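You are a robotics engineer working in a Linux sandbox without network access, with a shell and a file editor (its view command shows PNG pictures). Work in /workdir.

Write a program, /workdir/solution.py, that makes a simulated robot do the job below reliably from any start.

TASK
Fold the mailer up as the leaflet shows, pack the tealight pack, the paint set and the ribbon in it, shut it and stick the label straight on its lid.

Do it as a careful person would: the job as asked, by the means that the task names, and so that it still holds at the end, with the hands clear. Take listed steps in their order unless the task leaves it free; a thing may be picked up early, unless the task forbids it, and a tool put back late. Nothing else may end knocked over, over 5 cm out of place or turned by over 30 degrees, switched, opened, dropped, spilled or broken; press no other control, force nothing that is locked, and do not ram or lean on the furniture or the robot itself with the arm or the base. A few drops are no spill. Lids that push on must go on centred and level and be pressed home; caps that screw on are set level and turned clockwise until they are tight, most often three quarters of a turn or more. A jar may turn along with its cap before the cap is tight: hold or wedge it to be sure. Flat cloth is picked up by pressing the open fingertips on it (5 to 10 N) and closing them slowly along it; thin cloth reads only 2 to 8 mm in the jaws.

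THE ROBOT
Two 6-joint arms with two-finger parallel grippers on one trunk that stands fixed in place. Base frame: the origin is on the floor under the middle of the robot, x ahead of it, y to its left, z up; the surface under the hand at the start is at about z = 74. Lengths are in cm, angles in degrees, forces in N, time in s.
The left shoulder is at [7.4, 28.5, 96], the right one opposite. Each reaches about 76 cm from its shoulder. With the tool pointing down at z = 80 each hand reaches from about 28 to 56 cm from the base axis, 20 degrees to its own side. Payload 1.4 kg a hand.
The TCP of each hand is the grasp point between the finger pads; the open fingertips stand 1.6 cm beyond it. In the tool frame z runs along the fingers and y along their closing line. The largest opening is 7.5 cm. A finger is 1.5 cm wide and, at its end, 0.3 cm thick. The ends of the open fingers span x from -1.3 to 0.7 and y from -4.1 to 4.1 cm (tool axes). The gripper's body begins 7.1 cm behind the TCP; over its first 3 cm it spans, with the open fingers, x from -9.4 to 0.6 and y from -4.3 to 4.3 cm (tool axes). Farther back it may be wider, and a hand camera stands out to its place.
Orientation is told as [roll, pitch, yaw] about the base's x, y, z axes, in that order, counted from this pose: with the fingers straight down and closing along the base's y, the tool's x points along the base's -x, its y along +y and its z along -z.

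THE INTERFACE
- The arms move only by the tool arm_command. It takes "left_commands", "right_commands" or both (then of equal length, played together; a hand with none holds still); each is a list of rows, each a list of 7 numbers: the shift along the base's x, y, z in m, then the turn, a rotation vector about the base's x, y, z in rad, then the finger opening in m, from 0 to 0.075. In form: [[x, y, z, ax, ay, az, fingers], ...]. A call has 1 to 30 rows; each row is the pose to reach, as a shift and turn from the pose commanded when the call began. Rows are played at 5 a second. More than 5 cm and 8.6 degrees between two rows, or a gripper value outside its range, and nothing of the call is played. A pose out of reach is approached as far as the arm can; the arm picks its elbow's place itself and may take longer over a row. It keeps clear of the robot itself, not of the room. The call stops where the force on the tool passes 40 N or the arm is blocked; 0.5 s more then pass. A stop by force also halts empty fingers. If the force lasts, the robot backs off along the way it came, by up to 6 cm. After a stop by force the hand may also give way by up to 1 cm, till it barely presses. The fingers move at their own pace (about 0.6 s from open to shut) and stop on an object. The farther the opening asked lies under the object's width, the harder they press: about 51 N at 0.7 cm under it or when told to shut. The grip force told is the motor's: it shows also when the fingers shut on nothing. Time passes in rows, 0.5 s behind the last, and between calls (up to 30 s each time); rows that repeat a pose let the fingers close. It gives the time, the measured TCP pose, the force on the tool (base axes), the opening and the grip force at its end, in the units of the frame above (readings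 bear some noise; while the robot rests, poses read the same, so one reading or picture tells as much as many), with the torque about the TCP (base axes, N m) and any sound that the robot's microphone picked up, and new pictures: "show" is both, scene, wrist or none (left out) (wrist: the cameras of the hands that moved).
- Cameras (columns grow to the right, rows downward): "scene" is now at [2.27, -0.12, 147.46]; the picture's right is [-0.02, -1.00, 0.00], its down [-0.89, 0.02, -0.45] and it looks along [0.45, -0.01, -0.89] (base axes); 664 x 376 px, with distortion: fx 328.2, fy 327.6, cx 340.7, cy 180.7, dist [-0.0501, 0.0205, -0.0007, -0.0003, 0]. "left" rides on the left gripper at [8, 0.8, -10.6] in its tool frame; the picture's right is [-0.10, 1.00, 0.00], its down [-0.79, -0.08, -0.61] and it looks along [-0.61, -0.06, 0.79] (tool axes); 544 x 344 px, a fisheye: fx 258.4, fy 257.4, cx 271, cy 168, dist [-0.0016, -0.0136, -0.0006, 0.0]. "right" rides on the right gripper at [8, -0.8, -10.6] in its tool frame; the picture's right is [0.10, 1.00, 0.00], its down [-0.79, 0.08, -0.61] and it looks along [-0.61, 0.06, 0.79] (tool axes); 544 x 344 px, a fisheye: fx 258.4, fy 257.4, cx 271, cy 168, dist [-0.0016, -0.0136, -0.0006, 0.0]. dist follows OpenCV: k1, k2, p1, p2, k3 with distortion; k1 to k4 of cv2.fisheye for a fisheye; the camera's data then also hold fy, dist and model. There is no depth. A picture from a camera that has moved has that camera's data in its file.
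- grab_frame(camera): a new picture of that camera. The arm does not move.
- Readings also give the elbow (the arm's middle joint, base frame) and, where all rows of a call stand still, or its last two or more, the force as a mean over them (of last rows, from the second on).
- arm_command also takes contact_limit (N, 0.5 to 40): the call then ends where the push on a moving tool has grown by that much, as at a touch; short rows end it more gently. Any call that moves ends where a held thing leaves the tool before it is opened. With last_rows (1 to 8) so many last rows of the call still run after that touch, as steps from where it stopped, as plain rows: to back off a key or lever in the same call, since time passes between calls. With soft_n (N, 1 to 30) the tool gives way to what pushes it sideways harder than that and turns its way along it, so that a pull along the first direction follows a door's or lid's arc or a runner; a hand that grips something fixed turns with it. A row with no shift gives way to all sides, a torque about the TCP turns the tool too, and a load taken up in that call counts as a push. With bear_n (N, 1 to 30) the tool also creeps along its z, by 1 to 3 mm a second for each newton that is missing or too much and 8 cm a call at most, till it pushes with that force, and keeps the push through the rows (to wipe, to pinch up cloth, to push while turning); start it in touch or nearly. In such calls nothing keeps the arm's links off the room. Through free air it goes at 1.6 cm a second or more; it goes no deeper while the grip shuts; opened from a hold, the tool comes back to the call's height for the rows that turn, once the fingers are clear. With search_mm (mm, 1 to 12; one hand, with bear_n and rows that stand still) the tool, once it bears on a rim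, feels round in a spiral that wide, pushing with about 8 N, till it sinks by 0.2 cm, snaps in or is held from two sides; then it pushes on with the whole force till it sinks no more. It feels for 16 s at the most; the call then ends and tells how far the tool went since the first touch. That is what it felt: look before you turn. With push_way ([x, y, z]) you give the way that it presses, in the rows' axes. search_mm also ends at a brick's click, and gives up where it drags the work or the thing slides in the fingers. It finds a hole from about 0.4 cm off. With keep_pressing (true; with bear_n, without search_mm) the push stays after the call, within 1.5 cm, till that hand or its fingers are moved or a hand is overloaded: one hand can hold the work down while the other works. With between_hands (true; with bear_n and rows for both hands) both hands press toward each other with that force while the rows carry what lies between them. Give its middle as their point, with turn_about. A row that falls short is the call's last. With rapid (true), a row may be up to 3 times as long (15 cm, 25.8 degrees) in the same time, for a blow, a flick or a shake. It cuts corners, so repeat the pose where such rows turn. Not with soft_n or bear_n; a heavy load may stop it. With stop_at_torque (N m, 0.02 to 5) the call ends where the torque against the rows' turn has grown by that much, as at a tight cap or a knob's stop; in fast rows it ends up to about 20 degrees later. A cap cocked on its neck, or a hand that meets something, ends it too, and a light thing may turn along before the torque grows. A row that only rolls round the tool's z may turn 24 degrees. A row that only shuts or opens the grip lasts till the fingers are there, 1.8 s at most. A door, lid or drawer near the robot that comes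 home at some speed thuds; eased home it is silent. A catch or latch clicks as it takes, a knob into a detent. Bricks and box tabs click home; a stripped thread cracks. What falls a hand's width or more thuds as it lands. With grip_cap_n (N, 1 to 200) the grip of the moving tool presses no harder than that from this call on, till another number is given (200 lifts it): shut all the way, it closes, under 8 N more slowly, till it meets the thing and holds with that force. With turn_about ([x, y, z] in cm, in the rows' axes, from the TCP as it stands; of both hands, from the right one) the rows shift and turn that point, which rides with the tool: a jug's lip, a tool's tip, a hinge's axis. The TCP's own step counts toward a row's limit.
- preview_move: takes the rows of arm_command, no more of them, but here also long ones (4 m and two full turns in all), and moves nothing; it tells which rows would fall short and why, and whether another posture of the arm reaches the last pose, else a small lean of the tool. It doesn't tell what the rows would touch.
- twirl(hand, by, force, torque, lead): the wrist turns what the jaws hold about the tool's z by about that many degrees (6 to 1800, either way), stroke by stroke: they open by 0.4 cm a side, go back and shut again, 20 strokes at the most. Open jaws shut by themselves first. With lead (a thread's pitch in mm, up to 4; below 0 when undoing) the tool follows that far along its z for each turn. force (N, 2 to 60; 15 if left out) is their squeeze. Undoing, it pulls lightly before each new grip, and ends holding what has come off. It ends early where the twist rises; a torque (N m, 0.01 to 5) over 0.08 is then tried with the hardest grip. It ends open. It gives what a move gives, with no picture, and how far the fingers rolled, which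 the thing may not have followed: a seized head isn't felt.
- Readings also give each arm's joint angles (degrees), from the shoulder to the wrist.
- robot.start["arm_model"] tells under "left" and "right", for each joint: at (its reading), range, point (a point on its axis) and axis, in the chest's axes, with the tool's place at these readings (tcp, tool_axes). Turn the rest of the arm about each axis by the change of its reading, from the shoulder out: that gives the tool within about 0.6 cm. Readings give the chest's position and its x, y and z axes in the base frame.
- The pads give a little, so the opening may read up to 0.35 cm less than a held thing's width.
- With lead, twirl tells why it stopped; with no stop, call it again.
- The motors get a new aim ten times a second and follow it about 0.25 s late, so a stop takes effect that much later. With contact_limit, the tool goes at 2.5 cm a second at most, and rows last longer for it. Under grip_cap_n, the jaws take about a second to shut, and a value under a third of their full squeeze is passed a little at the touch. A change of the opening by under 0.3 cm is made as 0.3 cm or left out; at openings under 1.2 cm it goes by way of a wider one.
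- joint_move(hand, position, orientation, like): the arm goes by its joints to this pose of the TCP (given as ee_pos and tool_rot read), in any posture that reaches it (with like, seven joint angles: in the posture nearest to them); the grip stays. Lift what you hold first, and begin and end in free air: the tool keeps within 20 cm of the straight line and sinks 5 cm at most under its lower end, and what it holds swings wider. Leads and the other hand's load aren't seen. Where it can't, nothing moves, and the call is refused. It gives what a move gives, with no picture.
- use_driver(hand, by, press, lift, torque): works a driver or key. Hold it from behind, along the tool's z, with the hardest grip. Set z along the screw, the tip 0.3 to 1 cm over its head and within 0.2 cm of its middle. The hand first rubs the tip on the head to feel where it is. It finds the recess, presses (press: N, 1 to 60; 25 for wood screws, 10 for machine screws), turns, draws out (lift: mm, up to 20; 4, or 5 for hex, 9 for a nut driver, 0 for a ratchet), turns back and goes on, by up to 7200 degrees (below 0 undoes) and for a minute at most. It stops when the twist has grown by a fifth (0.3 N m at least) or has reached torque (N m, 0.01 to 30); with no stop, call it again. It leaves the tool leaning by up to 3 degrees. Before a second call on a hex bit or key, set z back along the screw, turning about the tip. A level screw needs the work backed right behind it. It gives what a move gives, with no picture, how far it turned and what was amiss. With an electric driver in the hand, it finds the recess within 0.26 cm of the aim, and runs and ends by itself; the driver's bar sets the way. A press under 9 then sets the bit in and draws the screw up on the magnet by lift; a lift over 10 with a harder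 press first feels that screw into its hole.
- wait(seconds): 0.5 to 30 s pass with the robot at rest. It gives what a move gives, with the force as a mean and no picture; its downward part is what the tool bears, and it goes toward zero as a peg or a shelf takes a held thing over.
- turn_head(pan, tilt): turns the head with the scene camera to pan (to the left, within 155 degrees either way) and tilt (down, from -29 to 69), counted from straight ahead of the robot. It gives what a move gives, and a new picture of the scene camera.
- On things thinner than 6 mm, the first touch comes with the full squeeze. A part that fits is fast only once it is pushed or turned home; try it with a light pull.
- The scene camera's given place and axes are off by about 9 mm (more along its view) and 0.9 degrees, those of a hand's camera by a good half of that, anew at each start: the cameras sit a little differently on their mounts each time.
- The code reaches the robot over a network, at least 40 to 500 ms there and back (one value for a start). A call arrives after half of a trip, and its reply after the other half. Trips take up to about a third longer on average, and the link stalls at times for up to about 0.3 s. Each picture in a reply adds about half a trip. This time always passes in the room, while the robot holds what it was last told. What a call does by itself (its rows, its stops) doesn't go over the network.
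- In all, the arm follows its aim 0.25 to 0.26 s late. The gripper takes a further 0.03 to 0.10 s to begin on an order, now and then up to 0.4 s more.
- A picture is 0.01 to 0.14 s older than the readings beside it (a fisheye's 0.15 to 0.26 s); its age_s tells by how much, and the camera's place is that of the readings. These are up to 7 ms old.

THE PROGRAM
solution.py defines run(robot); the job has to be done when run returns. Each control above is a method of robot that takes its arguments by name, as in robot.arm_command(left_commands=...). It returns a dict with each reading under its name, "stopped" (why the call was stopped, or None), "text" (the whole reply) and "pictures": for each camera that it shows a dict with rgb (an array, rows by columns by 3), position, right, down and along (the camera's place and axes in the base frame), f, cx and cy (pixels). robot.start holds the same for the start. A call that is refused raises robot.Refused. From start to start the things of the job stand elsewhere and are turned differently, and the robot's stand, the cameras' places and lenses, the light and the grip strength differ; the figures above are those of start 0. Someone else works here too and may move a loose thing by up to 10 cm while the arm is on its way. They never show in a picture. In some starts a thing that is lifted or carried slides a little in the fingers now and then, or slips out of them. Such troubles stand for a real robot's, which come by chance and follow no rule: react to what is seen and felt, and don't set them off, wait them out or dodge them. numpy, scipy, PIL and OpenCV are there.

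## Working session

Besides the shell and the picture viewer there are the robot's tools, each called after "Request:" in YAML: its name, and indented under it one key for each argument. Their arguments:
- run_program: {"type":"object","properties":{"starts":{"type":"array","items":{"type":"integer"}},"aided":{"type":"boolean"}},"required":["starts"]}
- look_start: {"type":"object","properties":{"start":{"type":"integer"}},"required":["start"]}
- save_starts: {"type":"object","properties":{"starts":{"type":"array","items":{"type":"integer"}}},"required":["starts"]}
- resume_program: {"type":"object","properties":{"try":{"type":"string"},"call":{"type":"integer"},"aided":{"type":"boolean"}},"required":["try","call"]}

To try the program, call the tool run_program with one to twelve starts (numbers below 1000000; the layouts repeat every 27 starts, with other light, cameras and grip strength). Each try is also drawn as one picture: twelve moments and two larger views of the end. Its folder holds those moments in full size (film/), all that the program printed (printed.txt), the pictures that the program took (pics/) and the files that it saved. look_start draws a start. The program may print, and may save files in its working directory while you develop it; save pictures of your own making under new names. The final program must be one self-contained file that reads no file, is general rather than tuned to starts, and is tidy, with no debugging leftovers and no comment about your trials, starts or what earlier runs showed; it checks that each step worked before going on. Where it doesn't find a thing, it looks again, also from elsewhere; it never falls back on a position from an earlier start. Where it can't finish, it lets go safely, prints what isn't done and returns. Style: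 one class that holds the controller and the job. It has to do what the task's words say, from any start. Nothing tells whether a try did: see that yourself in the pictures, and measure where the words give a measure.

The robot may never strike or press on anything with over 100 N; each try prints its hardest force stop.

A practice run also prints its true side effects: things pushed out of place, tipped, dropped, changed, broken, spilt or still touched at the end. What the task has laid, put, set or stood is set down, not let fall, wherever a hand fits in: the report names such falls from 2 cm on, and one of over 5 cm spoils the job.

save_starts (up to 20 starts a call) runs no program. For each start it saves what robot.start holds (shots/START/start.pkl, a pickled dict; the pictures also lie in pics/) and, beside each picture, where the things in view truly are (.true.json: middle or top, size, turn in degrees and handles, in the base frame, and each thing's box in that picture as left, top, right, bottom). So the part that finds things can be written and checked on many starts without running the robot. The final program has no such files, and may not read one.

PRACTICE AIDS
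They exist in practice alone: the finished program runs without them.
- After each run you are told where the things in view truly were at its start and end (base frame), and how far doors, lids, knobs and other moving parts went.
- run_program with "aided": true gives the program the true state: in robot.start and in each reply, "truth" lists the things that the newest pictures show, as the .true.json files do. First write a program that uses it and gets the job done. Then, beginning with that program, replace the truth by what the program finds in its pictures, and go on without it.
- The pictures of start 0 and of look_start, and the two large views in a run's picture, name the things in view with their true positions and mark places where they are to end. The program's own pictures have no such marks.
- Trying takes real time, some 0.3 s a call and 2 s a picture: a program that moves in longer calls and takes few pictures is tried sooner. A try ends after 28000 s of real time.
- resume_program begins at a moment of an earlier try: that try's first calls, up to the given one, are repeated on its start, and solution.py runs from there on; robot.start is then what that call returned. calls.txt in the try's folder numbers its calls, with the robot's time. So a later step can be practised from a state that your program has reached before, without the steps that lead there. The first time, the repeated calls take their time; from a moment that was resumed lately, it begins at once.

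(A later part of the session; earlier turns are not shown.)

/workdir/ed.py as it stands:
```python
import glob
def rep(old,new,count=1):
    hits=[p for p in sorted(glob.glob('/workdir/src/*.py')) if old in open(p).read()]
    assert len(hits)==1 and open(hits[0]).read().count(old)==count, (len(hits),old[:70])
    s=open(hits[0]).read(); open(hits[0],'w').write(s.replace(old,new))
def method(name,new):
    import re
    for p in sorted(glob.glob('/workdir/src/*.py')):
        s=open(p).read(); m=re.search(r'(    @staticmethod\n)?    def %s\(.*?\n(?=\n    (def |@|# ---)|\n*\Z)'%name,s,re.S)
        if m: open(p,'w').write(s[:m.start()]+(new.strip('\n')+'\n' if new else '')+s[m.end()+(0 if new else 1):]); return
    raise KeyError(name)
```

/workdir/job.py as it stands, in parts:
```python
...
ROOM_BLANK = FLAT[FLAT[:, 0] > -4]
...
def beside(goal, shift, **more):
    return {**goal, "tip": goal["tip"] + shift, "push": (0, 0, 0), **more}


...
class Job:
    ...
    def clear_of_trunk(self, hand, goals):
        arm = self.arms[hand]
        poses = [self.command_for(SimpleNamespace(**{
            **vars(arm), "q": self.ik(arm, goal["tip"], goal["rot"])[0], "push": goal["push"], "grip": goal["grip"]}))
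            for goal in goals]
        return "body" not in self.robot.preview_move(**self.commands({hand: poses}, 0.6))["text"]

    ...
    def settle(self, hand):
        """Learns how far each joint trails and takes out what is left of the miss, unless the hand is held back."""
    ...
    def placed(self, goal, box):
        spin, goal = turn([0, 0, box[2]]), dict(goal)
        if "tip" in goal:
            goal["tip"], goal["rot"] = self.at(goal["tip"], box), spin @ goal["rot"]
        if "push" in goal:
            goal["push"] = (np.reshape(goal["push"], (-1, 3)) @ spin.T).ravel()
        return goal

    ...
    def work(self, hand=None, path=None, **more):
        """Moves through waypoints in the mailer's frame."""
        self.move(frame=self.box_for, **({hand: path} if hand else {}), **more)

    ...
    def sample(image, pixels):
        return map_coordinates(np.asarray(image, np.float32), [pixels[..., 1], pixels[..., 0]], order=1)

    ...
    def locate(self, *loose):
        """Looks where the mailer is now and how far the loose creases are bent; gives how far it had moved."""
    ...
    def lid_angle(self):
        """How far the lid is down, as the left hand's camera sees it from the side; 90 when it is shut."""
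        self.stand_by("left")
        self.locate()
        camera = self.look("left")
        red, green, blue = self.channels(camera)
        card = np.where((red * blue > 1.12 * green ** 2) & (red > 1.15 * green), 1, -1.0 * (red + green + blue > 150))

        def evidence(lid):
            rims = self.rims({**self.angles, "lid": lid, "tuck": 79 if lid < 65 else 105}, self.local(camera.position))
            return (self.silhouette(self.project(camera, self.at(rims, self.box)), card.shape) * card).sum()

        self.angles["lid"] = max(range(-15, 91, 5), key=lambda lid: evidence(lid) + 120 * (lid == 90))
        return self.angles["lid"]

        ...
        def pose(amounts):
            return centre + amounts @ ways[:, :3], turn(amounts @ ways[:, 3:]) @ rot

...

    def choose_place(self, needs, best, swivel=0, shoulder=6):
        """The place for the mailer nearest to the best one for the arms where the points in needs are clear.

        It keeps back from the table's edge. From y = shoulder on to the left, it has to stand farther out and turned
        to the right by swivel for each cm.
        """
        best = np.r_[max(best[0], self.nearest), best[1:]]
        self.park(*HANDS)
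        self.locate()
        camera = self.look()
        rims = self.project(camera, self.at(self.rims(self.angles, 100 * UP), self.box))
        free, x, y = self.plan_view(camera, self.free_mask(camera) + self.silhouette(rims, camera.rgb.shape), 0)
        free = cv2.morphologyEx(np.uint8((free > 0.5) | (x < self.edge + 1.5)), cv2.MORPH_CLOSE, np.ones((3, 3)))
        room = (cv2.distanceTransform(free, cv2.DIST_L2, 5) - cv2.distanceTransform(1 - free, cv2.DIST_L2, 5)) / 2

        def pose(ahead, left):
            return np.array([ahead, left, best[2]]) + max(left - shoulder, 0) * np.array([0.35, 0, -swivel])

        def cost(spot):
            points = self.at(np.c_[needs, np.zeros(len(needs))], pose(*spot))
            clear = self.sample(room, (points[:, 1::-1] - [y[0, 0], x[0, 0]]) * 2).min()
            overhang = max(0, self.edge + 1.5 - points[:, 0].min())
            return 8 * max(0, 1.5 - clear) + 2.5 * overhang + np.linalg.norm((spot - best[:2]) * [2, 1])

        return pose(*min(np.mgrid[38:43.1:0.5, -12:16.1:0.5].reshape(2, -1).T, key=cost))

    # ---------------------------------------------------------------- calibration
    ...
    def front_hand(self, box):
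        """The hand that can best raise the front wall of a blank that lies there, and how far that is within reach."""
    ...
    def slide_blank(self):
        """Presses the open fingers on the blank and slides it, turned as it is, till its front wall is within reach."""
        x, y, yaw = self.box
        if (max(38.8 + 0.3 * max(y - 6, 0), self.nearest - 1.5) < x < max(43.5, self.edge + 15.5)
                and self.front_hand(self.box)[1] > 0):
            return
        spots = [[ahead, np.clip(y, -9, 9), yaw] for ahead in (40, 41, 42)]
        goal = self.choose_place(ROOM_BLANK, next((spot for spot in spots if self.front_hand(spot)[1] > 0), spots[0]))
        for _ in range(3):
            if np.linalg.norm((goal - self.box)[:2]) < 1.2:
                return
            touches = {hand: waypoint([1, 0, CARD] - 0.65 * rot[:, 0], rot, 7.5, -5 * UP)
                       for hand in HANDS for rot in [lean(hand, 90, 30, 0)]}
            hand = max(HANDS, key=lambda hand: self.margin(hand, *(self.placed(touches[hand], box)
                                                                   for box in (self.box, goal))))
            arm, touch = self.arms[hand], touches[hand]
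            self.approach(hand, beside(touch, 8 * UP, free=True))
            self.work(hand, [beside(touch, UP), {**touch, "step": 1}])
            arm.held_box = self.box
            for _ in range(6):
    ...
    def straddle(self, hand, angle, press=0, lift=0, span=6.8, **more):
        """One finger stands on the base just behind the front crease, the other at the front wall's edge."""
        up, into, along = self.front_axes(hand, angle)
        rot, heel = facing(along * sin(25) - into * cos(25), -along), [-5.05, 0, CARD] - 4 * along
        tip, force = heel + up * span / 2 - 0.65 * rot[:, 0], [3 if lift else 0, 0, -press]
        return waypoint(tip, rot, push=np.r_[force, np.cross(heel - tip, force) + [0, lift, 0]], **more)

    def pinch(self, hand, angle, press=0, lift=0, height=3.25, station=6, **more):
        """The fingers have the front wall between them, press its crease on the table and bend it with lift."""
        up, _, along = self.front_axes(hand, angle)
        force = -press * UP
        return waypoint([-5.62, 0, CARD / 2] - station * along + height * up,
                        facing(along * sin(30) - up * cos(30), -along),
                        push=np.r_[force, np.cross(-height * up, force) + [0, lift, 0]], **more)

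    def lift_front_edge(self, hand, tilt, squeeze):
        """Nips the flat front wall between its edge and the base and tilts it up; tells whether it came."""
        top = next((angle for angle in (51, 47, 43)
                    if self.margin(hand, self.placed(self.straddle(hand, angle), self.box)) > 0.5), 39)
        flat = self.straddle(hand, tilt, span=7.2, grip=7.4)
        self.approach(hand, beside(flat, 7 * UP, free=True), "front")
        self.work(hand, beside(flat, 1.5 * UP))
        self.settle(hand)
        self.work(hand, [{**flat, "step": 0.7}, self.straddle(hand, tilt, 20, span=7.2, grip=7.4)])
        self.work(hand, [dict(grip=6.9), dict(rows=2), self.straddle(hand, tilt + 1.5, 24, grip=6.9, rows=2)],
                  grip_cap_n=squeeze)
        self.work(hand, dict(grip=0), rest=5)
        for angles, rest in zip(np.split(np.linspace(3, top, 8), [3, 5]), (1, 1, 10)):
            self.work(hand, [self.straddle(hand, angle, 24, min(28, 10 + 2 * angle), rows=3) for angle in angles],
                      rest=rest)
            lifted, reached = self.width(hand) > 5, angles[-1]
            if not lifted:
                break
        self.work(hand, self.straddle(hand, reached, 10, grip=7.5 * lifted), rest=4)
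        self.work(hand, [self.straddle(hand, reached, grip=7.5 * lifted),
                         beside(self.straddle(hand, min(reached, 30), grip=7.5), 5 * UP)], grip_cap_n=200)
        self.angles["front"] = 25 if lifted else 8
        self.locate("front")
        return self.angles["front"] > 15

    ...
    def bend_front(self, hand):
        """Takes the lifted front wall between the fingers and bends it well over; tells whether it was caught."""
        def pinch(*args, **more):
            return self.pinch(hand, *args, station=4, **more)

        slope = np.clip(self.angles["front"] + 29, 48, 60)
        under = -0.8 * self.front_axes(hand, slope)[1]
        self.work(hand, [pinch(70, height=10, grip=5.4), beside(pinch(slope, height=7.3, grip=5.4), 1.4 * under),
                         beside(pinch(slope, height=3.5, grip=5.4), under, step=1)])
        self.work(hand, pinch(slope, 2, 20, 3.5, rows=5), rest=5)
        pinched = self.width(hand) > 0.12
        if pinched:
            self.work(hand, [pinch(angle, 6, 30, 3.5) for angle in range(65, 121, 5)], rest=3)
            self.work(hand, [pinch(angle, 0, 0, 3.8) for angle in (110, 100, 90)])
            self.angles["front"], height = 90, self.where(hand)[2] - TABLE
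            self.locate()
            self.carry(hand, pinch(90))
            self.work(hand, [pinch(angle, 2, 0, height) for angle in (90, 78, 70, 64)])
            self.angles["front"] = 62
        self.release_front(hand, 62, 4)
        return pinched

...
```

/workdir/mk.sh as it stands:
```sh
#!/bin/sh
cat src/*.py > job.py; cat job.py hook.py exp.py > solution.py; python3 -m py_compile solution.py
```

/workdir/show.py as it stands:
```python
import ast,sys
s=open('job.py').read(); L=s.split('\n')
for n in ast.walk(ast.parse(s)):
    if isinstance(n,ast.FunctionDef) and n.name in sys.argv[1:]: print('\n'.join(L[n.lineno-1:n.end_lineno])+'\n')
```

View /workdir/view/a.png

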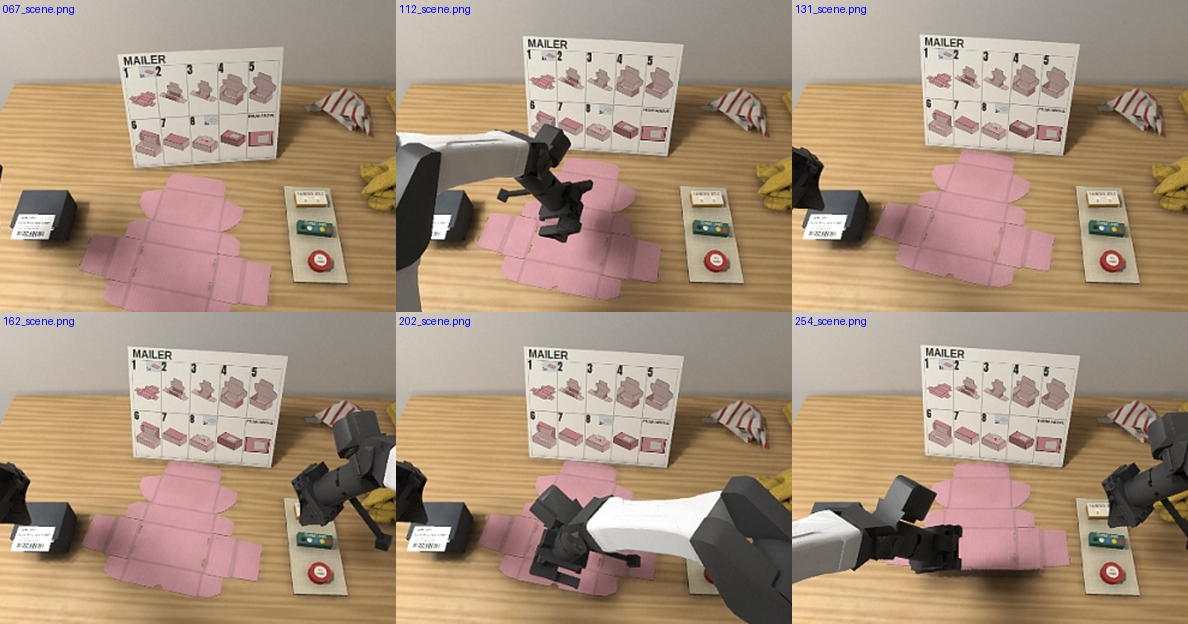

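```bash
cd /workdir; cat > e3.py <<'EOF'
from ed import *
rep('''    def choose_place(self, needs, best, swivel=0, shoulder=6):
''','''    def choose_place(self, needs, best, swivel=0, shoulder=6, suits=lambda spot: True):
''')
rep('''        to the right by swivel for each cm.
''','''        to the right by swivel for each cm. Of the nearly as good places, it is the first that suits.
''')
rep('''        room = (cv2.distanceTransform(free, cv2.DIST_L2, 5)''','''        patches = cv2.connectedComponents(free, connectivity=4)[1]
        free = np.uint8(patches == patches[0, 0])
        room = (cv2.distanceTransform(free, cv2.DIST_L2, 5)''')
rep('''        return pose(*min(np.mgrid[38:43.1:0.5, -12:16.1:0.5].reshape(2, -1).T, key=cost))
''','''        spots = [pose(*spot) for spot in sorted(np.mgrid[38:43.1:0.5, -12:16.1:0.5].reshape(2, -1).T, key=cost)[:80:4]]
        return next(filter(suits, spots), spots[0])
''')
rep('''        spots = [[ahead, np.clip(y, -9, 9), yaw] for ahead in (40, 41, 42)]
        goal = self.choose_place(ROOM_BLANK, next((spot for spot in spots if self.front_hand(spot)[1] > 0), spots[0]))
        for _ in range(3):
            if np.linalg.norm((goal - self.box)[:2]) < 1.2:
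                return
''','''        goal = self.choose_place(ROOM_BLANK, [40, np.clip(y, -9, 9), yaw], suits=suits)
        for left in range(3, -1, -1):
            if np.linalg.norm((goal - self.box)[:2]) < (1.2 if left < 3 or suits(self.box) else 0.6):
                return
            if not left:
                raise RuntimeError("the blank didn't slide to its place")
''')
rep('''            self.locate()
        raise RuntimeError("the blank didn't slide to its place")
''','''            self.locate()
''')
rep('''        x, y, yaw = self.box
        if (max(38.8 + 0.3 * max(y - 6, 0), self.nearest - 1.5) < x < max(43.5, self.edge + 15.5)
                and self.front_hand(self.box)[1] > 0):
''','''        def suits(spot):
            return self.front_hand(spot)[1] > 0

        x, y, yaw = self.box
        if max(38.8 + 0.3 * max(y - 6, 0), self.nearest - 1.5) < x < max(43.5, self.edge + 15.5) and suits(self.box):
''')
rep('''        self.settle(hand)
        self.work(hand, [{**flat, "step": 0.7}, self.straddle(hand, tilt, 20, span=7.2, grip=7.4)])
        self.work(hand, [dict(grip=6.9), dict(rows=2), self.straddle(hand, tilt + 1.5, 24, grip=6.9, rows=2)],
''','''        self.settle(hand)
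        press = next((press for press in (24, 22, 20) if self.clear_of_trunk(
            hand, [self.placed(self.straddle(hand, tilt + 1.5, press, grip=6.9), self.box)])), 18)
        self.work(hand, [{**flat, "step": 0.7}, self.straddle(hand, tilt, press - 4, span=7.2, grip=7.4)])
        self.work(hand, [dict(grip=6.9), dict(rows=2), self.straddle(hand, tilt + 1.5, press, grip=6.9, rows=2)],
''')
rep('''        self.work(hand, [pinch(70, height=10, grip=5.4), beside(pinch(slope, height=7.3, grip=5.4), 1.4 * under),
''','''        above = pinch(70, height=10, grip=5.4)
        self.work(hand, [above, beside(pinch(slope, height=7.3, grip=5.4), 1.4 * under, rot=above["rot"]),
''')
EOF
PYTHONPATH=. python e3.py; ./mk.sh; cp job.py solution.py; python show.py slide_blank; sed -i 's/    goal = j.choose_place.*/    goal = j.choose_place(ROOM_BLANK,[40,np.clip(y,-9,9),yaw],suits=lambda s:j.front_hand(s)[1]>0)/' t42.py; python t42.py | sort -n | grep SLIDE; python t46.py
```

```text
    def slide_blank(self):
        """Presses the open fingers on the blank and slides it, turned as it is, till its front wall is within reach."""
        def suits(spot):
            return self.front_hand(spot)[1] > 0

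        x, y, yaw = self.box
        if max(38.8 + 0.3 * max(y - 6, 0), self.nearest - 1.5) < x < max(43.5, self.edge + 15.5) and suits(self.box):
            return
        goal = self.choose_place(ROOM_BLANK, [40, np.clip(y, -9, 9), yaw], suits=suits)
        for left in range(3, -1, -1):
            if np.linalg.norm((goal - self.box)[:2]) < (1.2 if left < 3 or suits(self.box) else 0.6):
                return
            if not left:
                raise RuntimeError("the blank didn't slide to its place")
            touches = {hand: waypoint([1, 0, CARD] - 0.65 * rot[:, 0], rot, 7.5, -5 * UP)
                       for hand in HANDS for rot in [lean(hand, 90, 30, 0)]}
            hand = max(HANDS, key=lambda hand: self.margin(hand, *(self.placed(touches[hand], box)
                                                                   for box in (self.box, goal))))
            arm, touch = self.arms[hand], touches[hand]
            self.approach(hand, beside(touch, 8 * UP, free=True))
            self.work(hand, [beside(touch, UP), {**touch, "step": 1}])
            arm.held_box = self.box
            for _ in range(6):
                miss = (goal - self.box) * [1, 1, 0]
                if np.linalg.norm(miss) < 0.5 or np.linalg.norm((arm.held_box - self.box)[:2]) > 6:
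                    break
                arm.held_box = arm.held_box + miss * min(1.3, 4 / np.linalg.norm(miss))
                self.work(hand, touch, step=1.2, rest=3)
                self.locate()
            arm.held_box = None
            self.work(hand, [touch, beside(touch, UP), beside(touch, 8 * UP)])
            self.stand_by(hand)
            self.locate()

0 136:189 [37.6  2.7  3.1] edge 25.5 off -1.2 left 3.8 SLIDE [40.   2.5  3.1] 3.8
1 136:190 [36.1 -1.8 -1.3] edge 24.0 off -2.7 left 4.9 SLIDE [40.  -2.  -1.3] 3.2
4 139:220 [35.1  3.5  0.4] edge 20.5 off -3.7 right 5.8 SLIDE [39.5  4.   0.4] 3.3
6 139:195 [ 36.1   1.8 -28.1] edge 24.0 off -2.7 right 10.1 SLIDE [ 40.    2.  -28.1] 10.0
7 139:196 [ 32.   -3.5 -13. ] edge 17.5 off -6.8 right 4.2 SLIDE [ 38.   -3.5 -13. ] 5.1
8 139:197 [31.  -5.2  2. ] edge 17.5 off -7.8 left 6.8 SLIDE [38.  -5.5  2. ] 4.6
10 139:199 [36.1 -2.9  1. ] edge 20.5 off -2.7 left 5.7 SLIDE [40. -3.  1.] 2.9
11 139:200 [38.4  7.1  1.8] edge 23.5 off -0.8 right 2.4 SLIDE [40.4  7.   1.8] 2.6
14 139:203 [ 32.9  12.  -10.1] edge 19.5 off -7.7 right 8.0 SLIDE [ 38.5   7.5 -10.1] 5.8
16 130:178 [33.6 -2.1 11.3] edge 19.0 off -5.2 left 7.3 SLIDE [38.  -3.5 11.3] 8.5
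17 130:179 [45.5 -3.5  6. ] edge 34.5 off 5.0 left -1.8 SLIDE [42.  -3.5  6. ] 3.3
18 130:180 [33.1  8.3 -9.1] edge 23.5 off -6.4 right 9.8 SLIDE [40.9  8.5 -9.1] 2.9
19 136:208 [ 30.6 -11.8  19.8] edge 17.0 off -8.2 left 10.4 SLIDE [38.   3.5 19.8] 6.6
22 136:184 [36.6 -5.2 -5.1] edge 24.5 off -2.2 left 2.9 SLIDE [39.5 -5.  -5.1] 3.5
24 139:213 [36.  16.   7.9] edge 23.5 off -5.8 left -2.2 SLIDE [41.  14.5  7.9] 0.6
25 136:187 [ 30.9   7.4 -11.2] edge 17.5 off -8.3 right 9.9 SLIDE [ 38.    3.  -11.2] 8.5
126:160 ROOM_RIGHT 18.5 [41.0, 5.5, 0.0] [38.0, 1.0, 0.0]
131:175 ROOM_RIGHT 34.0 [42.0, 2.0, -7.5] [42.5, 2.0, -7.5]
131:179 ROOM_RIGHT 33.5 [41.5, 6.0, -7.5] [42.2, 6.5, -8.0]
78
```

```bash
cd /workdir; cat > e4.py <<'EOF'
from ed import *
rep('''            clear = self.sample(room, (points[:, 1::-1] - [y[0, 0], x[0, 0]]) * 2).min()
''','''            lack = 1.5 - self.sample(room, (points[:, 1::-1] - [y[0, 0], x[0, 0]]) * 2)
            crowding = sum(lack[part].max(initial=0) for part in (needs[:, 0] > 23, needs[:, 0] <= 23))
''')
rep('''8 * max(0, 1.5 - clear) + 2.5''','''8 * crowding + 2.5''')
EOF
PYTHONPATH=. python e4.py; ./mk.sh; cp job.py solution.py; python t42.py | sort -n | grep SLIDE | cut -d' ' -f1,2- | sed 's/edge.*SLIDE/->/' ; python t46.py; echo "UNTIL='rfe'" > exp.py; ./mk.sh
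```

```text
0 136:189 [37.6  2.7  3.1] -> [40.   2.5  3.1] 3.8
1 136:190 [36.1 -1.8 -1.3] -> [40.  -2.  -1.3] 3.2
4 139:220 [35.1  3.5  0.4] -> [39.5  4.   0.4] 3.3
6 139:195 [ 36.1   1.8 -28.1] -> [ 40.    2.  -28.1] 10.0
7 139:196 [ 32.   -3.5 -13. ] -> [ 38.   -3.5 -13. ] 5.1
8 139:197 [31.  -5.2  2. ] -> [38.  -5.5  2. ] 4.6
10 139:199 [36.1 -2.9  1. ] -> [40. -3.  1.] 2.9
11 139:200 [38.4  7.1  1.8] -> [40.4  7.   1.8] 2.6
14 139:203 [ 32.9  12.  -10.1] -> [ 38.7   8.  -10.1] 5.4
16 130:178 [33.6 -2.1 11.3] -> [38.  -2.  11.3] 7.9
17 130:179 [45.5 -3.5  6. ] -> [42.  -3.5  6. ] 3.3
18 130:180 [33.1  8.3 -9.1] -> [40.9  8.5 -9.1] 2.9
19 136:208 [ 30.6 -11.8  19.8] -> [38.   3.5 19.8] 6.6
22 136:184 [36.6 -5.2 -5.1] -> [39.5 -5.  -5.1] 3.5
24 139:213 [36.  16.   7.9] -> [41.  14.5  7.9] 0.6
25 136:187 [ 30.9   7.4 -11.2] -> [ 38.    3.  -11.2] 8.5
122:143 ROOM_RIGHT 19.0 [38.0, -1.5, 0.0] [38.0, -1.0, 0.0]
122:151 ROOM_RIGHT 19.0 [38.0, -1.5, 0.0] [38.0, -1.0, 0.0]
126:160 ROOM_RIGHT 18.5 [41.0, 5.5, 0.0] [38.0, 3.5, 0.0]
131:175 ROOM_RIGHT 34.0 [42.0, 2.0, -7.5] [42.5, 2.0, -7.5]
131:179 ROOM_RIGHT 33.5 [41.5, 6.0, -7.5] [42.2, 6.5, -8.0]
78
```

Request:
run_program:
  starts: [196,178,187,208,197]
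  aided: true

```text
start 196: the program ran to its end; ended at 268 s after 386 calls; force stops 1, the hardest at 40 N; side effects: none; picture: runs/143_start196/film.png
truly, at the start (base frame, cm): mailer middle [33.3, -5.3, 74.1], turned -104.0 degrees; tealight pack middle [56.0, -35.9, 75.9], turned 107.0 degrees; mailer inside top [33.7, -5.4, 74.3], turned -104.0 degrees; paint set middle [47.3, -38.0, 75.9], turned 100.0 degrees; ribbon middle [38.6, -40.1, 75.8], turned 104.0 degrees; label middle [39.5, 31.0, 81.5], turned -90.0 degrees; mailer front wall middle [24.8, -3.3, 74.1], turned to 0.0 degrees (shut 90.0, open 0.0); mailer right inner wall middle [28.6, -24.7, 74.1], turned to 0.0 degrees (shut 90.0, open 0.0); mailer left front ear middle [27.7, 8.4, 74.1], turned to -0.0 degrees (shut 90.0, open 0.0); mailer right wall top middle [29.4, -21.4, 74.1], turned to 0.0 degrees (shut 90.0, open 0.0); mailer right back ear middle [38.9, -19.0, 74.1], turned to 0.0 degrees (shut 90.0, open 0.0); mailer right outer wall middle [30.3, -18.0, 74.1], turned to -0.0 degrees (shut 90.0, open 0.0); mailer left outer wall middle [36.4, 7.3, 74.1], turned to -0.0 degrees (shut 90.0, open 0.0); mailer right lid wing middle [47.7, -20.2, 74.1], turned to 0.0 degrees (shut 90.0, open 0.0); mailer left wall top middle [37.2, 10.7, 74.1], turned to 0.0 degrees (shut 90.0, open 0.0); mailer right front ear middle [22.1, -15.0, 74.1], turned to -0.0 degrees (shut 90.0, open 0.0)
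truly, at the end (base frame, cm): mailer middle [38.5, 0.8, 74.2], turned -90.0 degrees; tealight pack middle [56.0, -35.9, 75.9], turned 107.0 degrees; mailer inside top [38.9, 0.8, 74.3], turned -90.0 degrees; paint set middle [47.3, -38.0, 75.9], turned 100.0 degrees; ribbon middle [38.6, -40.1, 75.8], turned 104.0 degrees; label middle [39.5, 31.0, 81.5], turned -90.0 degrees; label feeder middle [44.5, 31.0, 77.7], turned -90.0 degrees; mailer right inner wall middle [38.4, -19.2, 74.2], turned to -0.0 degrees (shut 90.0, open 0.0); mailer left inner wall middle [38.6, 20.7, 74.2], turned to -0.0 degrees (shut 90.0, open 0.0); mailer right wall top middle [38.4, -15.7, 74.2], turned to -0.0 degrees (shut 90.0, open 0.0); mailer left wall top middle [38.6, 17.2, 74.2], turned to -0.0 degrees (shut 90.0, open 0.0); mailer right front ear middle [31.3, -11.2, 76.8], turned to 0.0 degrees (shut 90.0, open 0.0); mailer left front ear middle [31.4, 12.8, 76.8], turned to 0.0 degrees (shut 90.0, open 0.0); project board middle [47.3, -38.0, 74.4], turned 104.0 degrees; mailer right outer wall middle [38.5, -12.2, 74.2], turned to 0.1 degrees (shut 90.0, open 0.0); mailer left outer wall middle [38.5, 13.8, 74.2], turned to 0.1 degrees (shut 90.0, open 0.0)
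truly, parts that move: mailer front wall turns from 90 (shut) to 0 (open) degrees: 0 at the start, 0 to 118 on the way, 60.9 at the end; mailer right inner wall turns from 90 (shut) to 0 (open) degrees: 0 at the start, 0 to 0 on the way, -0 at the end; mailer left front ear turns from 90 (shut) to 0 (open) degrees: -0 at the start, -0 to -0 on the way, 0 at the end; mailer right wall top turns from 90 (shut) to 0 (open) degrees: 0 at the start, 0 to 0 on the way, -0 at the end; mailer right back ear turns from 90 (shut) to 0 (open) degrees: 0 at the start, 0 to 0.2 on the way, 0.2 at the end; mailer right outer wall turns from 90 (shut) to 0 (open) degrees: -0 at the start, -0 to 0.1 on the way, 0.1 at the end; mailer left outer wall turns from 90 (shut) to 0 (open) degrees: -0 at the start, -0 to 0.4 on the way, 0.1 at the end; mailer right lid wing turns from 90 (shut) to 0 (open) degrees: 0 at the start, 0 to 0 on the way, 0 at the end
Trying to raise the front wall: the blank didn't slide to its place.

start 178: the program ran to its end; ended at 419 s after 315 calls; force stops 0; side effects: none; picture: runs/143_start178/film.png
truly, at the start (base frame, cm): mailer middle [33.9, -1.7, 74.1], turned -78.0 degrees; tealight pack middle [29.7, -47.9, 75.9], turned -9.0 degrees; mailer inside top [34.3, -1.7, 74.3], turned -78.0 degrees; paint set middle [31.5, -39.1, 75.9], turned -16.0 degrees; ribbon middle [33.3, -30.3, 75.8], turned -12.0 degrees; label middle [39.2, 37.9, 81.5], turned -86.0 degrees; mailer front wall middle [25.3, -3.5, 74.1], turned to 0.0 degrees (shut 90.0, open 0.0); mailer left front ear middle [23.0, 8.2, 74.1], turned to -0.0 degrees (shut 90.0, open 0.0); project board middle [31.5, -39.1, 74.4], turned -12.0 degrees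; mailer left outer wall middle [31.3, 11.0, 74.1], turned to -0.0 degrees (shut 90.0, open 0.0); mailer right inner wall middle [38.0, -21.2, 74.1], turned to 0.0 degrees (shut 90.0, open 0.0); mailer right front ear middle [27.9, -15.3, 74.1], turned to -0.0 degrees (shut 90.0, open 0.0); mailer left wall top middle [30.6, 14.4, 74.1], turned to 0.0 degrees (shut 90.0, open 0.0); mailer back wall middle [42.6, 0.0, 74.1], turned to -0.0 degrees (shut 90.0, open 0.0); mailer right wall top middle [37.3, -17.9, 74.1], turned to 0.0 degrees (shut 90.0, open 0.0); mailer right outer wall middle [36.6, -14.5, 74.1], turned to -0.0 degrees (shut 90.0, open 0.0)
truly, at the end (base frame, cm): mailer middle [37.8, -1.1, 74.2], turned -90.0 degrees; tealight pack middle [29.6, -48.1, 75.9], turned -9.0 degrees; mailer inside top [38.2, -1.1, 74.3], turned -90.0 degrees; paint set middle [31.5, -39.3, 75.9], turned -16.0 degrees; ribbon middle [33.3, -30.5, 75.8], turned -12.0 degrees; label middle [39.2, 37.9, 81.5], turned -86.0 degrees; mailer front wall middle [30.8, -1.1, 76.9], turned to 63.0 degrees (shut 90.0, open 0.0); mailer left front ear middle [30.8, 10.9, 76.8], turned to 0.0 degrees (shut 90.0, open 0.0); mailer left outer wall middle [37.8, 11.9, 74.2], turned to 0.0 degrees (shut 90.0, open 0.0); mailer right front ear middle [30.8, -13.1, 76.8], turned to 0.0 degrees (shut 90.0, open 0.0); mailer right inner wall middle [37.8, -21.0, 74.2], turned to 0.2 degrees (shut 90.0, open 0.0); mailer left wall top middle [37.8, 15.4, 74.2], turned to -0.0 degrees (shut 90.0, open 0.0); project board middle [31.5, -39.3, 74.4], turned -12.0 degrees; mailer right wall top middle [37.8, -17.6, 74.2], turned to 0.1 degrees (shut 90.0, open 0.0); mailer left inner wall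 middle [37.8, 18.8, 74.2], turned to -0.0 degrees (shut 90.0, open 0.0); mailer back wall middle [46.6, -1.1, 74.2], turned to -0.0 degrees (shut 90.0, open 0.0)
truly, parts that move: mailer front wall turns from 90 (shut) to 0 (open) degrees: 0 at the start, 0 to 118 on the way, 63 at the end; mailer left front ear turns from 90 (shut) to 0 (open) degrees: -0 at the start, -0 to -0 on the way, 0 at the end; mailer left outer wall turns from 90 (shut) to 0 (open) degrees: -0 at the start, -0 to -0 on the way, 0 at the end; mailer right inner wall turns from 90 (shut) to 0 (open) degrees: 0 at the start, 0 to 0.2 on the way, 0.2 at the end; mailer right front ear turns from 90 (shut) to 0 (open) degrees: -0 at the start, -0 to -0 on the way, 0 at the end; mailer left wall top turns from 90 (shut) to 0 (open) degrees: 0 at the start, 0 to 0 on the way, -0 at the end; mailer back wall turns from 90 (shut) to 0 (open) degrees: -0 at the start, -0 to 1.5 on the way, -0 at the end; mailer right wall top turns from 90 (shut) to 0 (open) degrees: 0 at the start, 0 to 0.2 on the way, 0.1 at the end
Trying to raise the front wall: the blank didn't slide to its place.

start 187: the program ran to its end; ended at 340 s after 317 calls; force stops 1, the hardest at 40 N; side effects: none; picture: runs/143_start187/film.png
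truly, at the start (base frame, cm): mailer middle [32.3, 7.5, 74.1], turned -101.0 degrees; tealight pack middle [51.6, -28.2, 75.9], turned 91.0 degrees; mailer inside top [32.7, 7.4, 74.3], turned -101.0 degrees; paint set middle [42.6, -27.9, 75.9], turned 84.0 degrees; ribbon middle [33.6, -27.6, 75.8], turned 88.0 degrees; label middle [39.5, 41.0, 81.5], turned -90.0 degrees; mailer front wall middle [23.6, 9.1, 74.1], turned to 0.0 degrees (shut 90.0, open 0.0); mailer right inner wall middle [28.5, -12.1, 74.1], turned to 0.0 degrees (shut 90.0, open 0.0); mailer back wall middle [40.9, 5.8, 74.1], turned to -0.0 degrees (shut 90.0, open 0.0); project board middle [42.6, -27.9, 74.4], turned 88.0 degrees; mailer left outer wall middle [34.7, 20.2, 74.1], turned to -0.0 degrees (shut 90.0, open 0.0); mailer right wall top middle [29.2, -8.7, 74.1], turned to 0.0 degrees (shut 90.0, open 0.0); mailer left front ear middle [26.0, 20.9, 74.1], turned to -0.0 degrees (shut 90.0, open 0.0); mailer right back ear middle [38.5, -5.9, 74.1], turned to 0.0 degrees (shut 90.0, open 0.0); mailer left back ear middle [43.0, 17.6, 74.1], turned to 0.0 degrees (shut 90.0, open 0.0); mailer right outer wall middle [29.8, -5.3, 74.1], turned to -0.0 degrees (shut 90.0, open 0.0)
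truly, at the end (base frame, cm): mailer middle [38.3, 3.8, 74.2], turned -89.0 degrees; tealight pack middle [51.6, -28.2, 75.9], turned 91.0 degrees; mailer inside top [38.7, 3.9, 74.3], turned -89.0 degrees; paint set middle [42.6, -27.9, 75.9], turned 84.0 degrees; ribbon middle [33.6, -27.6, 75.8], turned 88.0 degrees; label middle [39.5, 41.0, 81.5], turned -90.0 degrees; mailer front wall middle [31.2, 3.7, 76.9], turned to 62.2 degrees (shut 90.0, open 0.0); mailer left front ear middle [31.0, 15.7, 76.8], turned to 0.0 degrees (shut 90.0, open 0.0); mailer left outer wall middle [38.0, 16.8, 74.2], turned to 0.4 degrees (shut 90.0, open 0.0); project board middle [42.6, -27.9, 74.4], turned 88.0 degrees; mailer right inner wall middle [38.7, -16.1, 74.2], turned to -0.0 degrees (shut 90.0, open 0.0); mailer left wall top middle [38.0, 20.3, 74.2], turned to -0.1 degrees (shut 90.0, open 0.0); mailer right front ear middle [31.5, -8.3, 76.8], turned to 0.1 degrees (shut 90.0, open 0.0); mailer right wall top middle [38.6, -12.6, 74.2], turned to -0.1 degrees (shut 90.0, open 0.0); mailer left inner wall middle [37.9, 23.8, 74.2], turned to -0.0 degrees (shut 90.0, open 0.0); mailer back wall middle [47.1, 4.0, 74.2], turned to -0.0 degrees (shut 90.0, open 0.0)
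truly, parts that move: mailer front wall turns from 90 (shut) to 0 (open) degrees: 0 at the start, 0 to 118.8 on the way, 62.2 at the end; mailer right inner wall turns from 90 (shut) to 0 (open) degrees: 0 at the start, 0 to 0 on the way, -0 at the end; mailer back wall turns from 90 (shut) to 0 (open) degrees: -0 at the start, -0.9 to 2.2 on the way, -0 at the end; mailer left outer wall turns from 90 (shut) to 0 (open) degrees: -0 at the start, -0 to 0.5 on the way, 0.4 at the end; mailer right wall top turns from 90 (shut) to 0 (open) degrees: 0 at the start, -0.1 to 0 on the way, -0.1 at the end; mailer left front ear turns from 90 (shut) to 0 (open) degrees: -0 at the start, -0 to -0 on the way, 0 at the end; mailer right back ear turns from 90 (shut) to 0 (open) degrees: 0 at the start, 0 to 0.1 on the way, 0.1 at the end; mailer left back ear turns from 90 (shut) to 0 (open) degrees: 0 at the start, 0 to 0.1 on the way, 0.1 at the end

start 208: the program ran to its end; ended at 286 s after 232 calls; force stops 0; side effects: none; picture: runs/143_start208/film.png
truly, at the start (base frame, cm): mailer middle [32.4, -11.7, 74.1], turned -71.0 degrees; tealight pack middle [30.7, -48.8, 75.9], turned -56.0 degrees; mailer inside top [32.8, -11.6, 74.3], turned -71.0 degrees; paint set middle [38.4, -44.1, 75.9], turned -63.0 degrees; ribbon middle [46.1, -39.4, 75.8], turned -59.0 degrees; label middle [39.2, 31.0, 81.5], turned -88.0 degrees; mailer right front ear middle [28.2, -25.9, 74.1], turned to -0.0 degrees (shut 90.0, open 0.0); mailer right inner wall middle [39.0, -30.5, 74.1], turned to 0.0 degrees (shut 90.0, open 0.0); mailer left outer wall middle [28.1, 0.5, 74.1], turned to -0.0 degrees (shut 90.0, open 0.0); mailer right wall top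 middle [37.9, -27.3, 74.1], turned to 0.0 degrees (shut 90.0, open 0.0); mailer left wall top middle [26.9, 3.8, 74.1], turned to 0.0 degrees (shut 90.0, open 0.0); mailer left front ear middle [20.2, -3.3, 74.1], turned to -0.0 degrees (shut 90.0, open 0.0); mailer right outer wall middle [36.7, -24.0, 74.1], turned to -0.0 degrees (shut 90.0, open 0.0); project board middle [38.4, -44.1, 74.4], turned -59.0 degrees; mailer left inner wall middle [25.8, 7.0, 74.1], turned to 0.0 degrees (shut 90.0, open 0.0); mailer left back ear middle [36.6, 2.4, 74.1], turned to 0.0 degrees (shut 90.0, open 0.0)
truly, at the end (base frame, cm): mailer middle [37.6, 0.8, 74.2], turned -90.0 degrees; tealight pack middle [30.7, -48.8, 75.9], turned -56.0 degrees; mailer inside top [38.0, 0.8, 74.3], turned -90.0 degrees; paint set middle [38.4, -44.1, 75.9], turned -63.0 degrees; ribbon middle [46.1, -39.4, 75.8], turned -59.0 degrees; label middle [39.2, 31.0, 81.5], turned -88.0 degrees; mailer front wall middle [30.5, 0.8, 76.9], turned to 61.8 degrees (shut 90.0, open 0.0); mailer left front ear middle [30.5, 12.8, 76.8], turned to 0.0 degrees (shut 90.0, open 0.0); mailer left outer wall middle [37.5, 13.8, 74.2], turned to 0.1 degrees (shut 90.0, open 0.0); mailer left wall top middle [37.5, 17.3, 74.2], turned to -0.0 degrees (shut 90.0, open 0.0); mailer right front ear middle [30.7, -11.2, 76.8], turned to 0.0 degrees (shut 90.0, open 0.0); project board middle [38.4, -44.1, 74.4], turned -59.0 degrees; mailer left inner wall middle [37.5, 20.7, 74.2], turned to -0.0 degrees (shut 90.0, open 0.0); mailer right inner wall middle [37.8, -19.1, 74.2], turned to -0.0 degrees (shut 90.0, open 0.0); mailer back wall middle [46.5, 0.9, 74.2], turned to -0.0 degrees (shut 90.0, open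 0.0); mailer left back ear middle [46.2, 12.9, 74.2], turned to 0.0 degrees (shut 90.0, open 0.0)
truly, parts that move: mailer right front ear turns from 90 (shut) to 0 (open) degrees: -0 at the start, -0 to -0 on the way, 0 at the end; mailer right inner wall turns from 90 (shut) to 0 (open) degrees: 0 at the start, 0 to 0 on the way, -0 at the end; mailer left outer wall turns from 90 (shut) to 0 (open) degrees: -0 at the start, -0 to 0.1 on the way, 0.1 at the end; mailer right wall top turns from 90 (shut) to 0 (open) degrees: 0 at the start, 0 to 0 on the way, -0 at the end; mailer left wall top turns from 90 (shut) to 0 (open) degrees: 0 at the start, 0 to 0 on the way, -0 at the end; mailer left front ear turns from 90 (shut) to 0 (open) degrees: -0 at the start, -0 to -0 on the way, 0 at the end; mailer right outer wall turns from 90 (shut) to 0 (open) degrees: -0 at the start, -0 to 0.6 on the way, 0.5 at the end; mailer left inner wall turns from 90 (shut) to 0 (open) degrees: 0 at the start, 0 to 0 on the way, -0 at the end

start 197: the program ran to its end; ended at 239 s after 190 calls; force stops 0; side effects: none; picture: runs/143_start197/film.png
truly, at the start (base frame, cm): mailer middle [32.1, -5.1, 74.1], turned -88.0 degrees; tealight pack middle [39.2, -41.3, 75.9], turned -61.0 degrees; mailer inside top [32.5, -5.1, 74.3], turned -88.0 degrees; paint set middle [47.3, -37.4, 75.9], turned -68.0 degrees; ribbon middle [55.4, -33.5, 75.8], turned -64.0 degrees; label middle [39.5, 36.0, 81.5], turned -90.0 degrees; mailer left front ear middle [23.0, 6.6, 74.1], turned to -0.0 degrees (shut 90.0, open 0.0); mailer left outer wall middle [31.7, 7.9, 74.1], turned to -0.0 degrees (shut 90.0, open 0.0); mailer right inner wall middle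 [32.9, -25.0, 74.1], turned to 0.0 degrees (shut 90.0, open 0.0); mailer front wall middle [23.4, -5.4, 74.1], turned to 0.0 degrees (shut 90.0, open 0.0); mailer right wall top middle [32.7, -21.5, 74.1], turned to 0.0 degrees (shut 90.0, open 0.0); mailer left wall top middle [31.5, 11.4, 74.1], turned to 0.0 degrees (shut 90.0, open 0.0); mailer right outer wall middle [32.6, -18.1, 74.1], turned to -0.0 degrees (shut 90.0, open 0.0); mailer right front ear middle [23.9, -17.4, 74.1], turned to -0.0 degrees (shut 90.0, open 0.0); mailer left inner wall middle [31.4, 14.8, 74.1], turned to 0.0 degrees (shut 90.0, open 0.0); mailer left back ear middle [40.4, 7.2, 74.1], turned to 0.0 degrees (shut 90.0, open 0.0)
truly, at the end (base frame, cm): mailer middle [37.9, -1.4, 74.2], turned -90.0 degrees; tealight pack middle [39.2, -41.3, 75.9], turned -61.0 degrees; mailer inside top [38.3, -1.4, 74.3], turned -90.0 degrees; paint set middle [47.3, -37.4, 75.9], turned -68.0 degrees; ribbon middle [55.4, -33.5, 75.8], turned -64.0 degrees; label middle [39.5, 36.0, 81.5], turned -90.0 degrees; mailer front wall middle [30.8, -1.4, 76.9], turned to 61.8 degrees (shut 90.0, open 0.0); mailer left front ear middle [30.7, 10.6, 76.8], turned to 0.0 degrees (shut 90.0, open 0.0); mailer left outer wall middle [37.8, 11.6, 74.2], turned to 0.2 degrees (shut 90.0, open 0.0); mailer left wall top middle [37.8, 15.1, 74.2], turned to -0.0 degrees (shut 90.0, open 0.0); mailer right front ear middle [30.9, -13.4, 76.8], turned to 0.0 degrees (shut 90.0, open 0.0); project board middle [47.3, -37.4, 74.4], turned -64.0 degrees; mailer left inner wall middle [37.8, 18.5, 74.2], turned to -0.0 degrees (shut 90.0, open 0.0); mailer right inner wall middle [38.0, -21.3, 74.2], turned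 to -0.0 degrees (shut 90.0, open 0.0); mailer back wall middle [46.7, -1.3, 74.2], turned to -0.0 degrees (shut 90.0, open 0.0); mailer left back ear middle [46.5, 10.7, 74.2], turned to 0.2 degrees (shut 90.0, open 0.0)
truly, parts that move: mailer left front ear turns from 90 (shut) to 0 (open) degrees: -0 at the start, -0 to -0 on the way, 0 at the end; mailer left outer wall turns from 90 (shut) to 0 (open) degrees: -0 at the start, -0 to 0.3 on the way, 0.2 at the end; mailer right inner wall turns from 90 (shut) to 0 (open) degrees: 0 at the start, 0 to 0 on the way, -0 at the end; mailer front wall turns from 90 (shut) to 0 (open) degrees: 0 at the start, 0 to 117.6 on the way, 61.8 at the end; mailer right wall top turns from 90 (shut) to 0 (open) degrees: 0 at the start, 0 to 0 on the way, -0 at the end; mailer left wall top turns from 90 (shut) to 0 (open) degrees: 0 at the start, 0 to 0 on the way, -0 at the end; mailer right outer wall turns from 90 (shut) to 0 (open) degrees: -0 at the start, -0 to 0.5 on the way, 0.3 at the end; mailer right front ear turns from 90 (shut) to 0 (open) degrees: -0 at the start, -0 to -0 on the way, 0 at the end
```

```bash
cd /workdir; for s in 196 178 187 208 197; do echo "== $s"; grep -E "lift_front|TROUBLE|  place|bend_front|== rfe" runs/143_start$s/log.txt | grep -E "place|TROUBLE|F=|PV|rfe" | sed 's/lift_front_edge//; s/(row.*body/body/; s/ stopped in.*/ LEFT/' | cut -c1-125 | head -24; done
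```

```text
== 196
    place [38. -1.  0.]
    place [ 38.    -5.5  -13.63]
[154] :1065   | d[0.0,-0.1,0] R[-9.3,-3.9,0.3]F[3,-2,22]g7.3/0 PV2:right : row 1 body
    place [ 38.     2.   -12.74]
TROUBLE ['fold_front:1156', 'slide_blank:1002'] RuntimeError("the blank didn't slide to its place")
    place [38.  1.  0.]
    place [ 39.     0.5  -13.27]
[346] :1070  F=21 | d[-0.2,0.0,0] R[-8.6,-3.7,1.2]F[-3,2,21]g6.1/8
[348] :1070  F=34 | d[-0.2,0.0,0] R[-8.1,-3.6,1.7]F[-3,2,22]g5.9/8
[350] :1070  F=54 | d[-0.2,0.0,0] R[-7.1,-3.6,2.4]F[-5,1,21]g5.9/8
[352] :1075  F=26 | d[-0.2,0.0,0] R[-7.5,-3.5,3.3]F[0,2,10]g7.4/0
[359] bend_front:1110  F=52 | d[0.3,-0.1,-0] R[-7.6,-3.8,3.4]F[-1,0,2]g0.3/16
[361] bend_front:1113  F=118 | d[0.3,-0.1,-0] R[-3.3,-3.8,3.6]F[0,-1,6]g0.3/15
[363] bend_front:1114  F=89 | d[0.2,-0.1,0] R[-5.3,-3.7,4.2]F[0,0,2]g0.3/16
[366] bend_front:1117  F=86 B=2 | d[-0.1,-0.1,0] tilt2 R[-5.6,-3.8,4.9]F[1,0,-1]g0.3/16
[376] bend_front:1117  F=88 B=0 | d[-0.1,-0.3,0] R[-5.7,-4.1,4.1]F[0,0,8]g0.3/15
[379] bend_front:1118  F=63 | d[-0.1,0.0,0] R[-7.5,-3.8,3.8]F[0,-1,2]g0.3/15
== rfe call 386 t=267 cpu=14 [37.87  0.76 -0.18] F=61
== 178
    place [38. -1.  0.]
    place [38.  -3.  11.9]
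TROUBLE ['fold_front:1156', 'slide_blank:1002'] RuntimeError("the blank didn't slide to its place")
    place [38.  -1.5  0. ]
    place [38.   -1.5   0.69]
[218] :1070  F=18 | d[-0.1,-0.1,0] R[-8.3,-3.9,1.2]F[-4,0,25]g6.4/10
[220] :1070  F=6 | d[0.0,-0.1,0] R[-7.4,-3.8,1.3]F[-2,-1,22]g4.1/0
    place [38.    0.5   0.42]
[277] :1065   | d[0.1,-0.0,-0] L[-9.4,3.7,0.3]F[4,2,19]g7.4/0 PV2:left : row 1 body
[283] :1070  F=26 | d[-0.1,-0.0,-0] L[-8.6,3.8,1.1]F[-3,-1,23]g6.0/13
[285] :1070  F=40 | d[-0.1,-0.0,-0] L[-8.1,3.8,1.7]F[-3,0,22]g5.8/13
[287] :1070  F=60 | d[-0.1,-0.0,-0] L[-7.1,3.8,2.3]F[-4,0,23]g5.8/12
[289] :1075  F=31 | d[-0.1,-0.0,-0] L[-7.6,3.6,3.3]F[1,-1,11]g7.4/0
[296] bend_front:1110  F=56 | d[0.4,-0.2,1] L[-7.5,3.9,3.5]F[-1,0,2]g0.3/12
[298] bend_front:1113  F=118 | d[0.4,-0.2,1] L[-3.4,3.9,3.6]F[0,1,8]g0.3/8
[300] bend_front:1114  F=89 | d[0.3,-0.3,1] L[-5.3,3.8,4.2]F[2,0,1]g0.3/8
[303] bend_front:1117  F=87 | d[0.0,-0.1,0] tilt2 L[-5.6,3.9,4.6]F[0,0,-1]g0.3/8
[307] bend_front:1117  F=89 B=0 | d[0.1,0.3,0] L[-5.7,4.3,4.1]F[0,2,6]g0.3/8
[310] bend_front:1118  F=64 | d[-0.1,-0.0,-0] L[-7.5,4.0,3.7]F[1,0,4]g0.3/8
== rfe call 315 t=418 cpu=15 [37.77 -1.21  0.48] F=63
== 187
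    place [38.  3.  0.]
    place [ 38.    4.5 -10.9]
    place [38.    5.   -5.48]
[210] :1066   | d[-0.0,-0.0,0] L[-9.4,3.8,0.1]F[1,-1,22]g6.9/6 PV1:left : row 4, 5, 6 body
[214] :1070  F=19 | d[-0.0,-0.0,0] L[-8.6,3.7,1.2]F[-2,-1,22]g6.0/11
[218] :1070  F=1 | d[-0.3,0.1,0] L[-6.7,3.9,0.3]F[-1,0,16]g0.0/46 LEFT
[220] :1075  F=3 | d[-0.3,0.1,0] L[-7.0,3.8,0.6]F[-1,0,4]g0.0/45
    place [38.    4.5  -5.74]
[279] :1070  F=22 | d[-0.1,-0.0,0] L[-8.4,3.8,1.3]F[-4,0,25]g6.6/7
[281] :1070  F=34 | d[-0.1,-0.0,0] L[-8.3,3.8,1.8]F[-3,1,23]g5.9/14
[283] :1070  F=52 | d[-0.1,-0.0,0] L[-7.4,3.8,2.4]F[-5,0,23]g5.9/14
[285] :1075  F=25 | d[-0.1,-0.0,0] L[-7.9,3.6,3.2]F[0,-1,10]g7.4/0
[292] bend_front:1110  F=50 | d[0.6,-0.4,1] L[-7.6,3.7,3.3]F[-1,0,1]g0.3/14
[294] bend_front:1113  F=119 | d[0.3,-0.3,1] L[-3.6,3.8,3.2]F[-1,1,6]g0.3/14
[296] bend_front:1114  F=87 | d[0.4,-0.3,1] tilt2 L[-5.3,3.8,4.1]F[1,0,-1]g0.3/14
[301] bend_front:1117  F=85 | d[0.3,-0.2,0] tilt4 L[-5.4,3.8,4.8]F[1,0,0]g0.3/14
[309] bend_front:1117  F=90 B=0 | d[-0.2,0.3,1] L[-5.9,4.4,3.7]F[1,0,8]g0.3/14
[312] bend_front:1118  F=65 | d[-0.3,0.1,0] L[-7.5,4.2,3.5]F[-1,1,4]g0.3/13
== rfe call 317 t=340 cpu=14 [37.49  3.19  1.3 ] F=62
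== 208
    place [38.  1.  0.]
    place [38.5 -3.  19. ]
[152] :1070  F=19 | d[-0.2,-0.0,0] L[-8.0,3.9,1.3]F[-4,0,25]g6.5/8
[154] :1070  F=9 | d[-0.1,0.1,0] L[-7.2,3.8,1.4]F[-1,1,22]g4.5/0
    place [38.   -2.5  17.72]
[194] :1070  F=28 | d[-0.2,0.0,-0] L[-8.2,3.7,1.3]F[-4,0,23]g6.0/14
[196] :1070  F=41 | d[-0.2,0.0,-0] L[-7.8,3.6,1.9]F[-4,0,24]g5.8/12
[198] :1070  F=61 | d[-0.2,0.0,-0] L[-6.9,3.5,2.5]F[-4,0,24]g5.8/12
[200] :1075  F=32 | d[-0.2,0.0,-0] L[-7.4,3.4,3.4]F[-2,0,10]g7.4/0
[207] bend_front:1110  F=55 | d[0.9,-0.0,2] L[-7.3,3.8,3.9]F[0,0,2]g0.3/13
[209] bend_front:1113  F=117 | d[1.0,-0.0,2] L[-2.7,3.9,4.0]F[0,4,10]g0.3/10
[211] bend_front:1114  F=89 | d[0.7,-0.4,1] L[-5.1,3.5,4.6]F[0,0,2]g0.3/10
[214] bend_front:1117  F=87 | d[0.1,-0.1,-0] tilt2 L[-5.5,3.9,5.3]F[0,0,0]g0.3/10
[224] bend_front:1117  F=89 B=0 | d[-0.1,-0.3,0] L[-5.6,4.2,4.6]F[0,1,9]g0.3/10
[227] bend_front:1118  F=64 | d[-0.2,0.1,0] L[-7.6,4.5,4.2]F[0,1,3]g0.3/10
== rfe call 232 t=285 cpu=10 [37.92  0.72  0.22] F=62
== 197
    place [38. -1.  0.]
    place [39.  -7.   2.2]
[114] :1070  F=20 | d[-0.2,-0.0,-0] L[-8.2,3.8,1.2]F[-4,0,23]g6.6/13
[116] :1070  F=35 | d[-0.2,-0.0,-0] L[-7.8,3.7,1.9]F[-4,0,23]g6.4/9
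[118] :1070  F=13 | d[-0.0,0.1,-1] L[-5.2,3.8,0.1]F[1,-1,18]g0.0/44
    place [39.   -6.5   4.94]
[152] :1070  F=32 | d[-0.1,-0.0,0] L[-8.3,3.8,1.2]F[-4,-2,22]g6.1/10
[154] :1070  F=46 | d[-0.1,-0.0,0] L[-8.0,3.7,1.7]F[-4,0,23]g5.8/12
[156] :1070  F=66 | d[-0.1,-0.0,0] L[-7.0,3.6,2.3]F[-4,0,22]g5.8/10
[158] :1075  F=35 | d[-0.1,-0.0,-1] L[-7.4,3.5,3.3]F[-1,0,11]g7.4/0
[165] bend_front:1110  F=57 | d[0.8,-0.3,1] L[-7.2,3.7,3.7]F[-1,0,2]g0.3/13
[167] bend_front:1113  F=118 | d[0.7,-0.3,1] L[-3.1,3.8,3.6]F[0,1,6]g0.3/13
[169] bend_front:1114  F=88 | d[0.6,-0.3,0] L[-5.2,3.6,4.4]F[2,0,1]g0.3/12
[174] bend_front:1117  F=85 B=2 | d[0.3,-0.6,-0] tilt3 L[-5.3,3.6,5.2]F[1,-1,0]g0.3/12
[182] bend_front:1117  F=89 B=0 | d[-0.0,-0.3,-0] L[-5.6,4.1,4.2]F[0,0,9]g0.3/13
[185] bend_front:1118  F=64 | d[0.0,0.2,0] L[-7.4,4.5,3.9]F[0,1,4]g0.3/13
== rfe call 190 t=238 cpu=10 [37.94 -1.2   0.61] F=62
```

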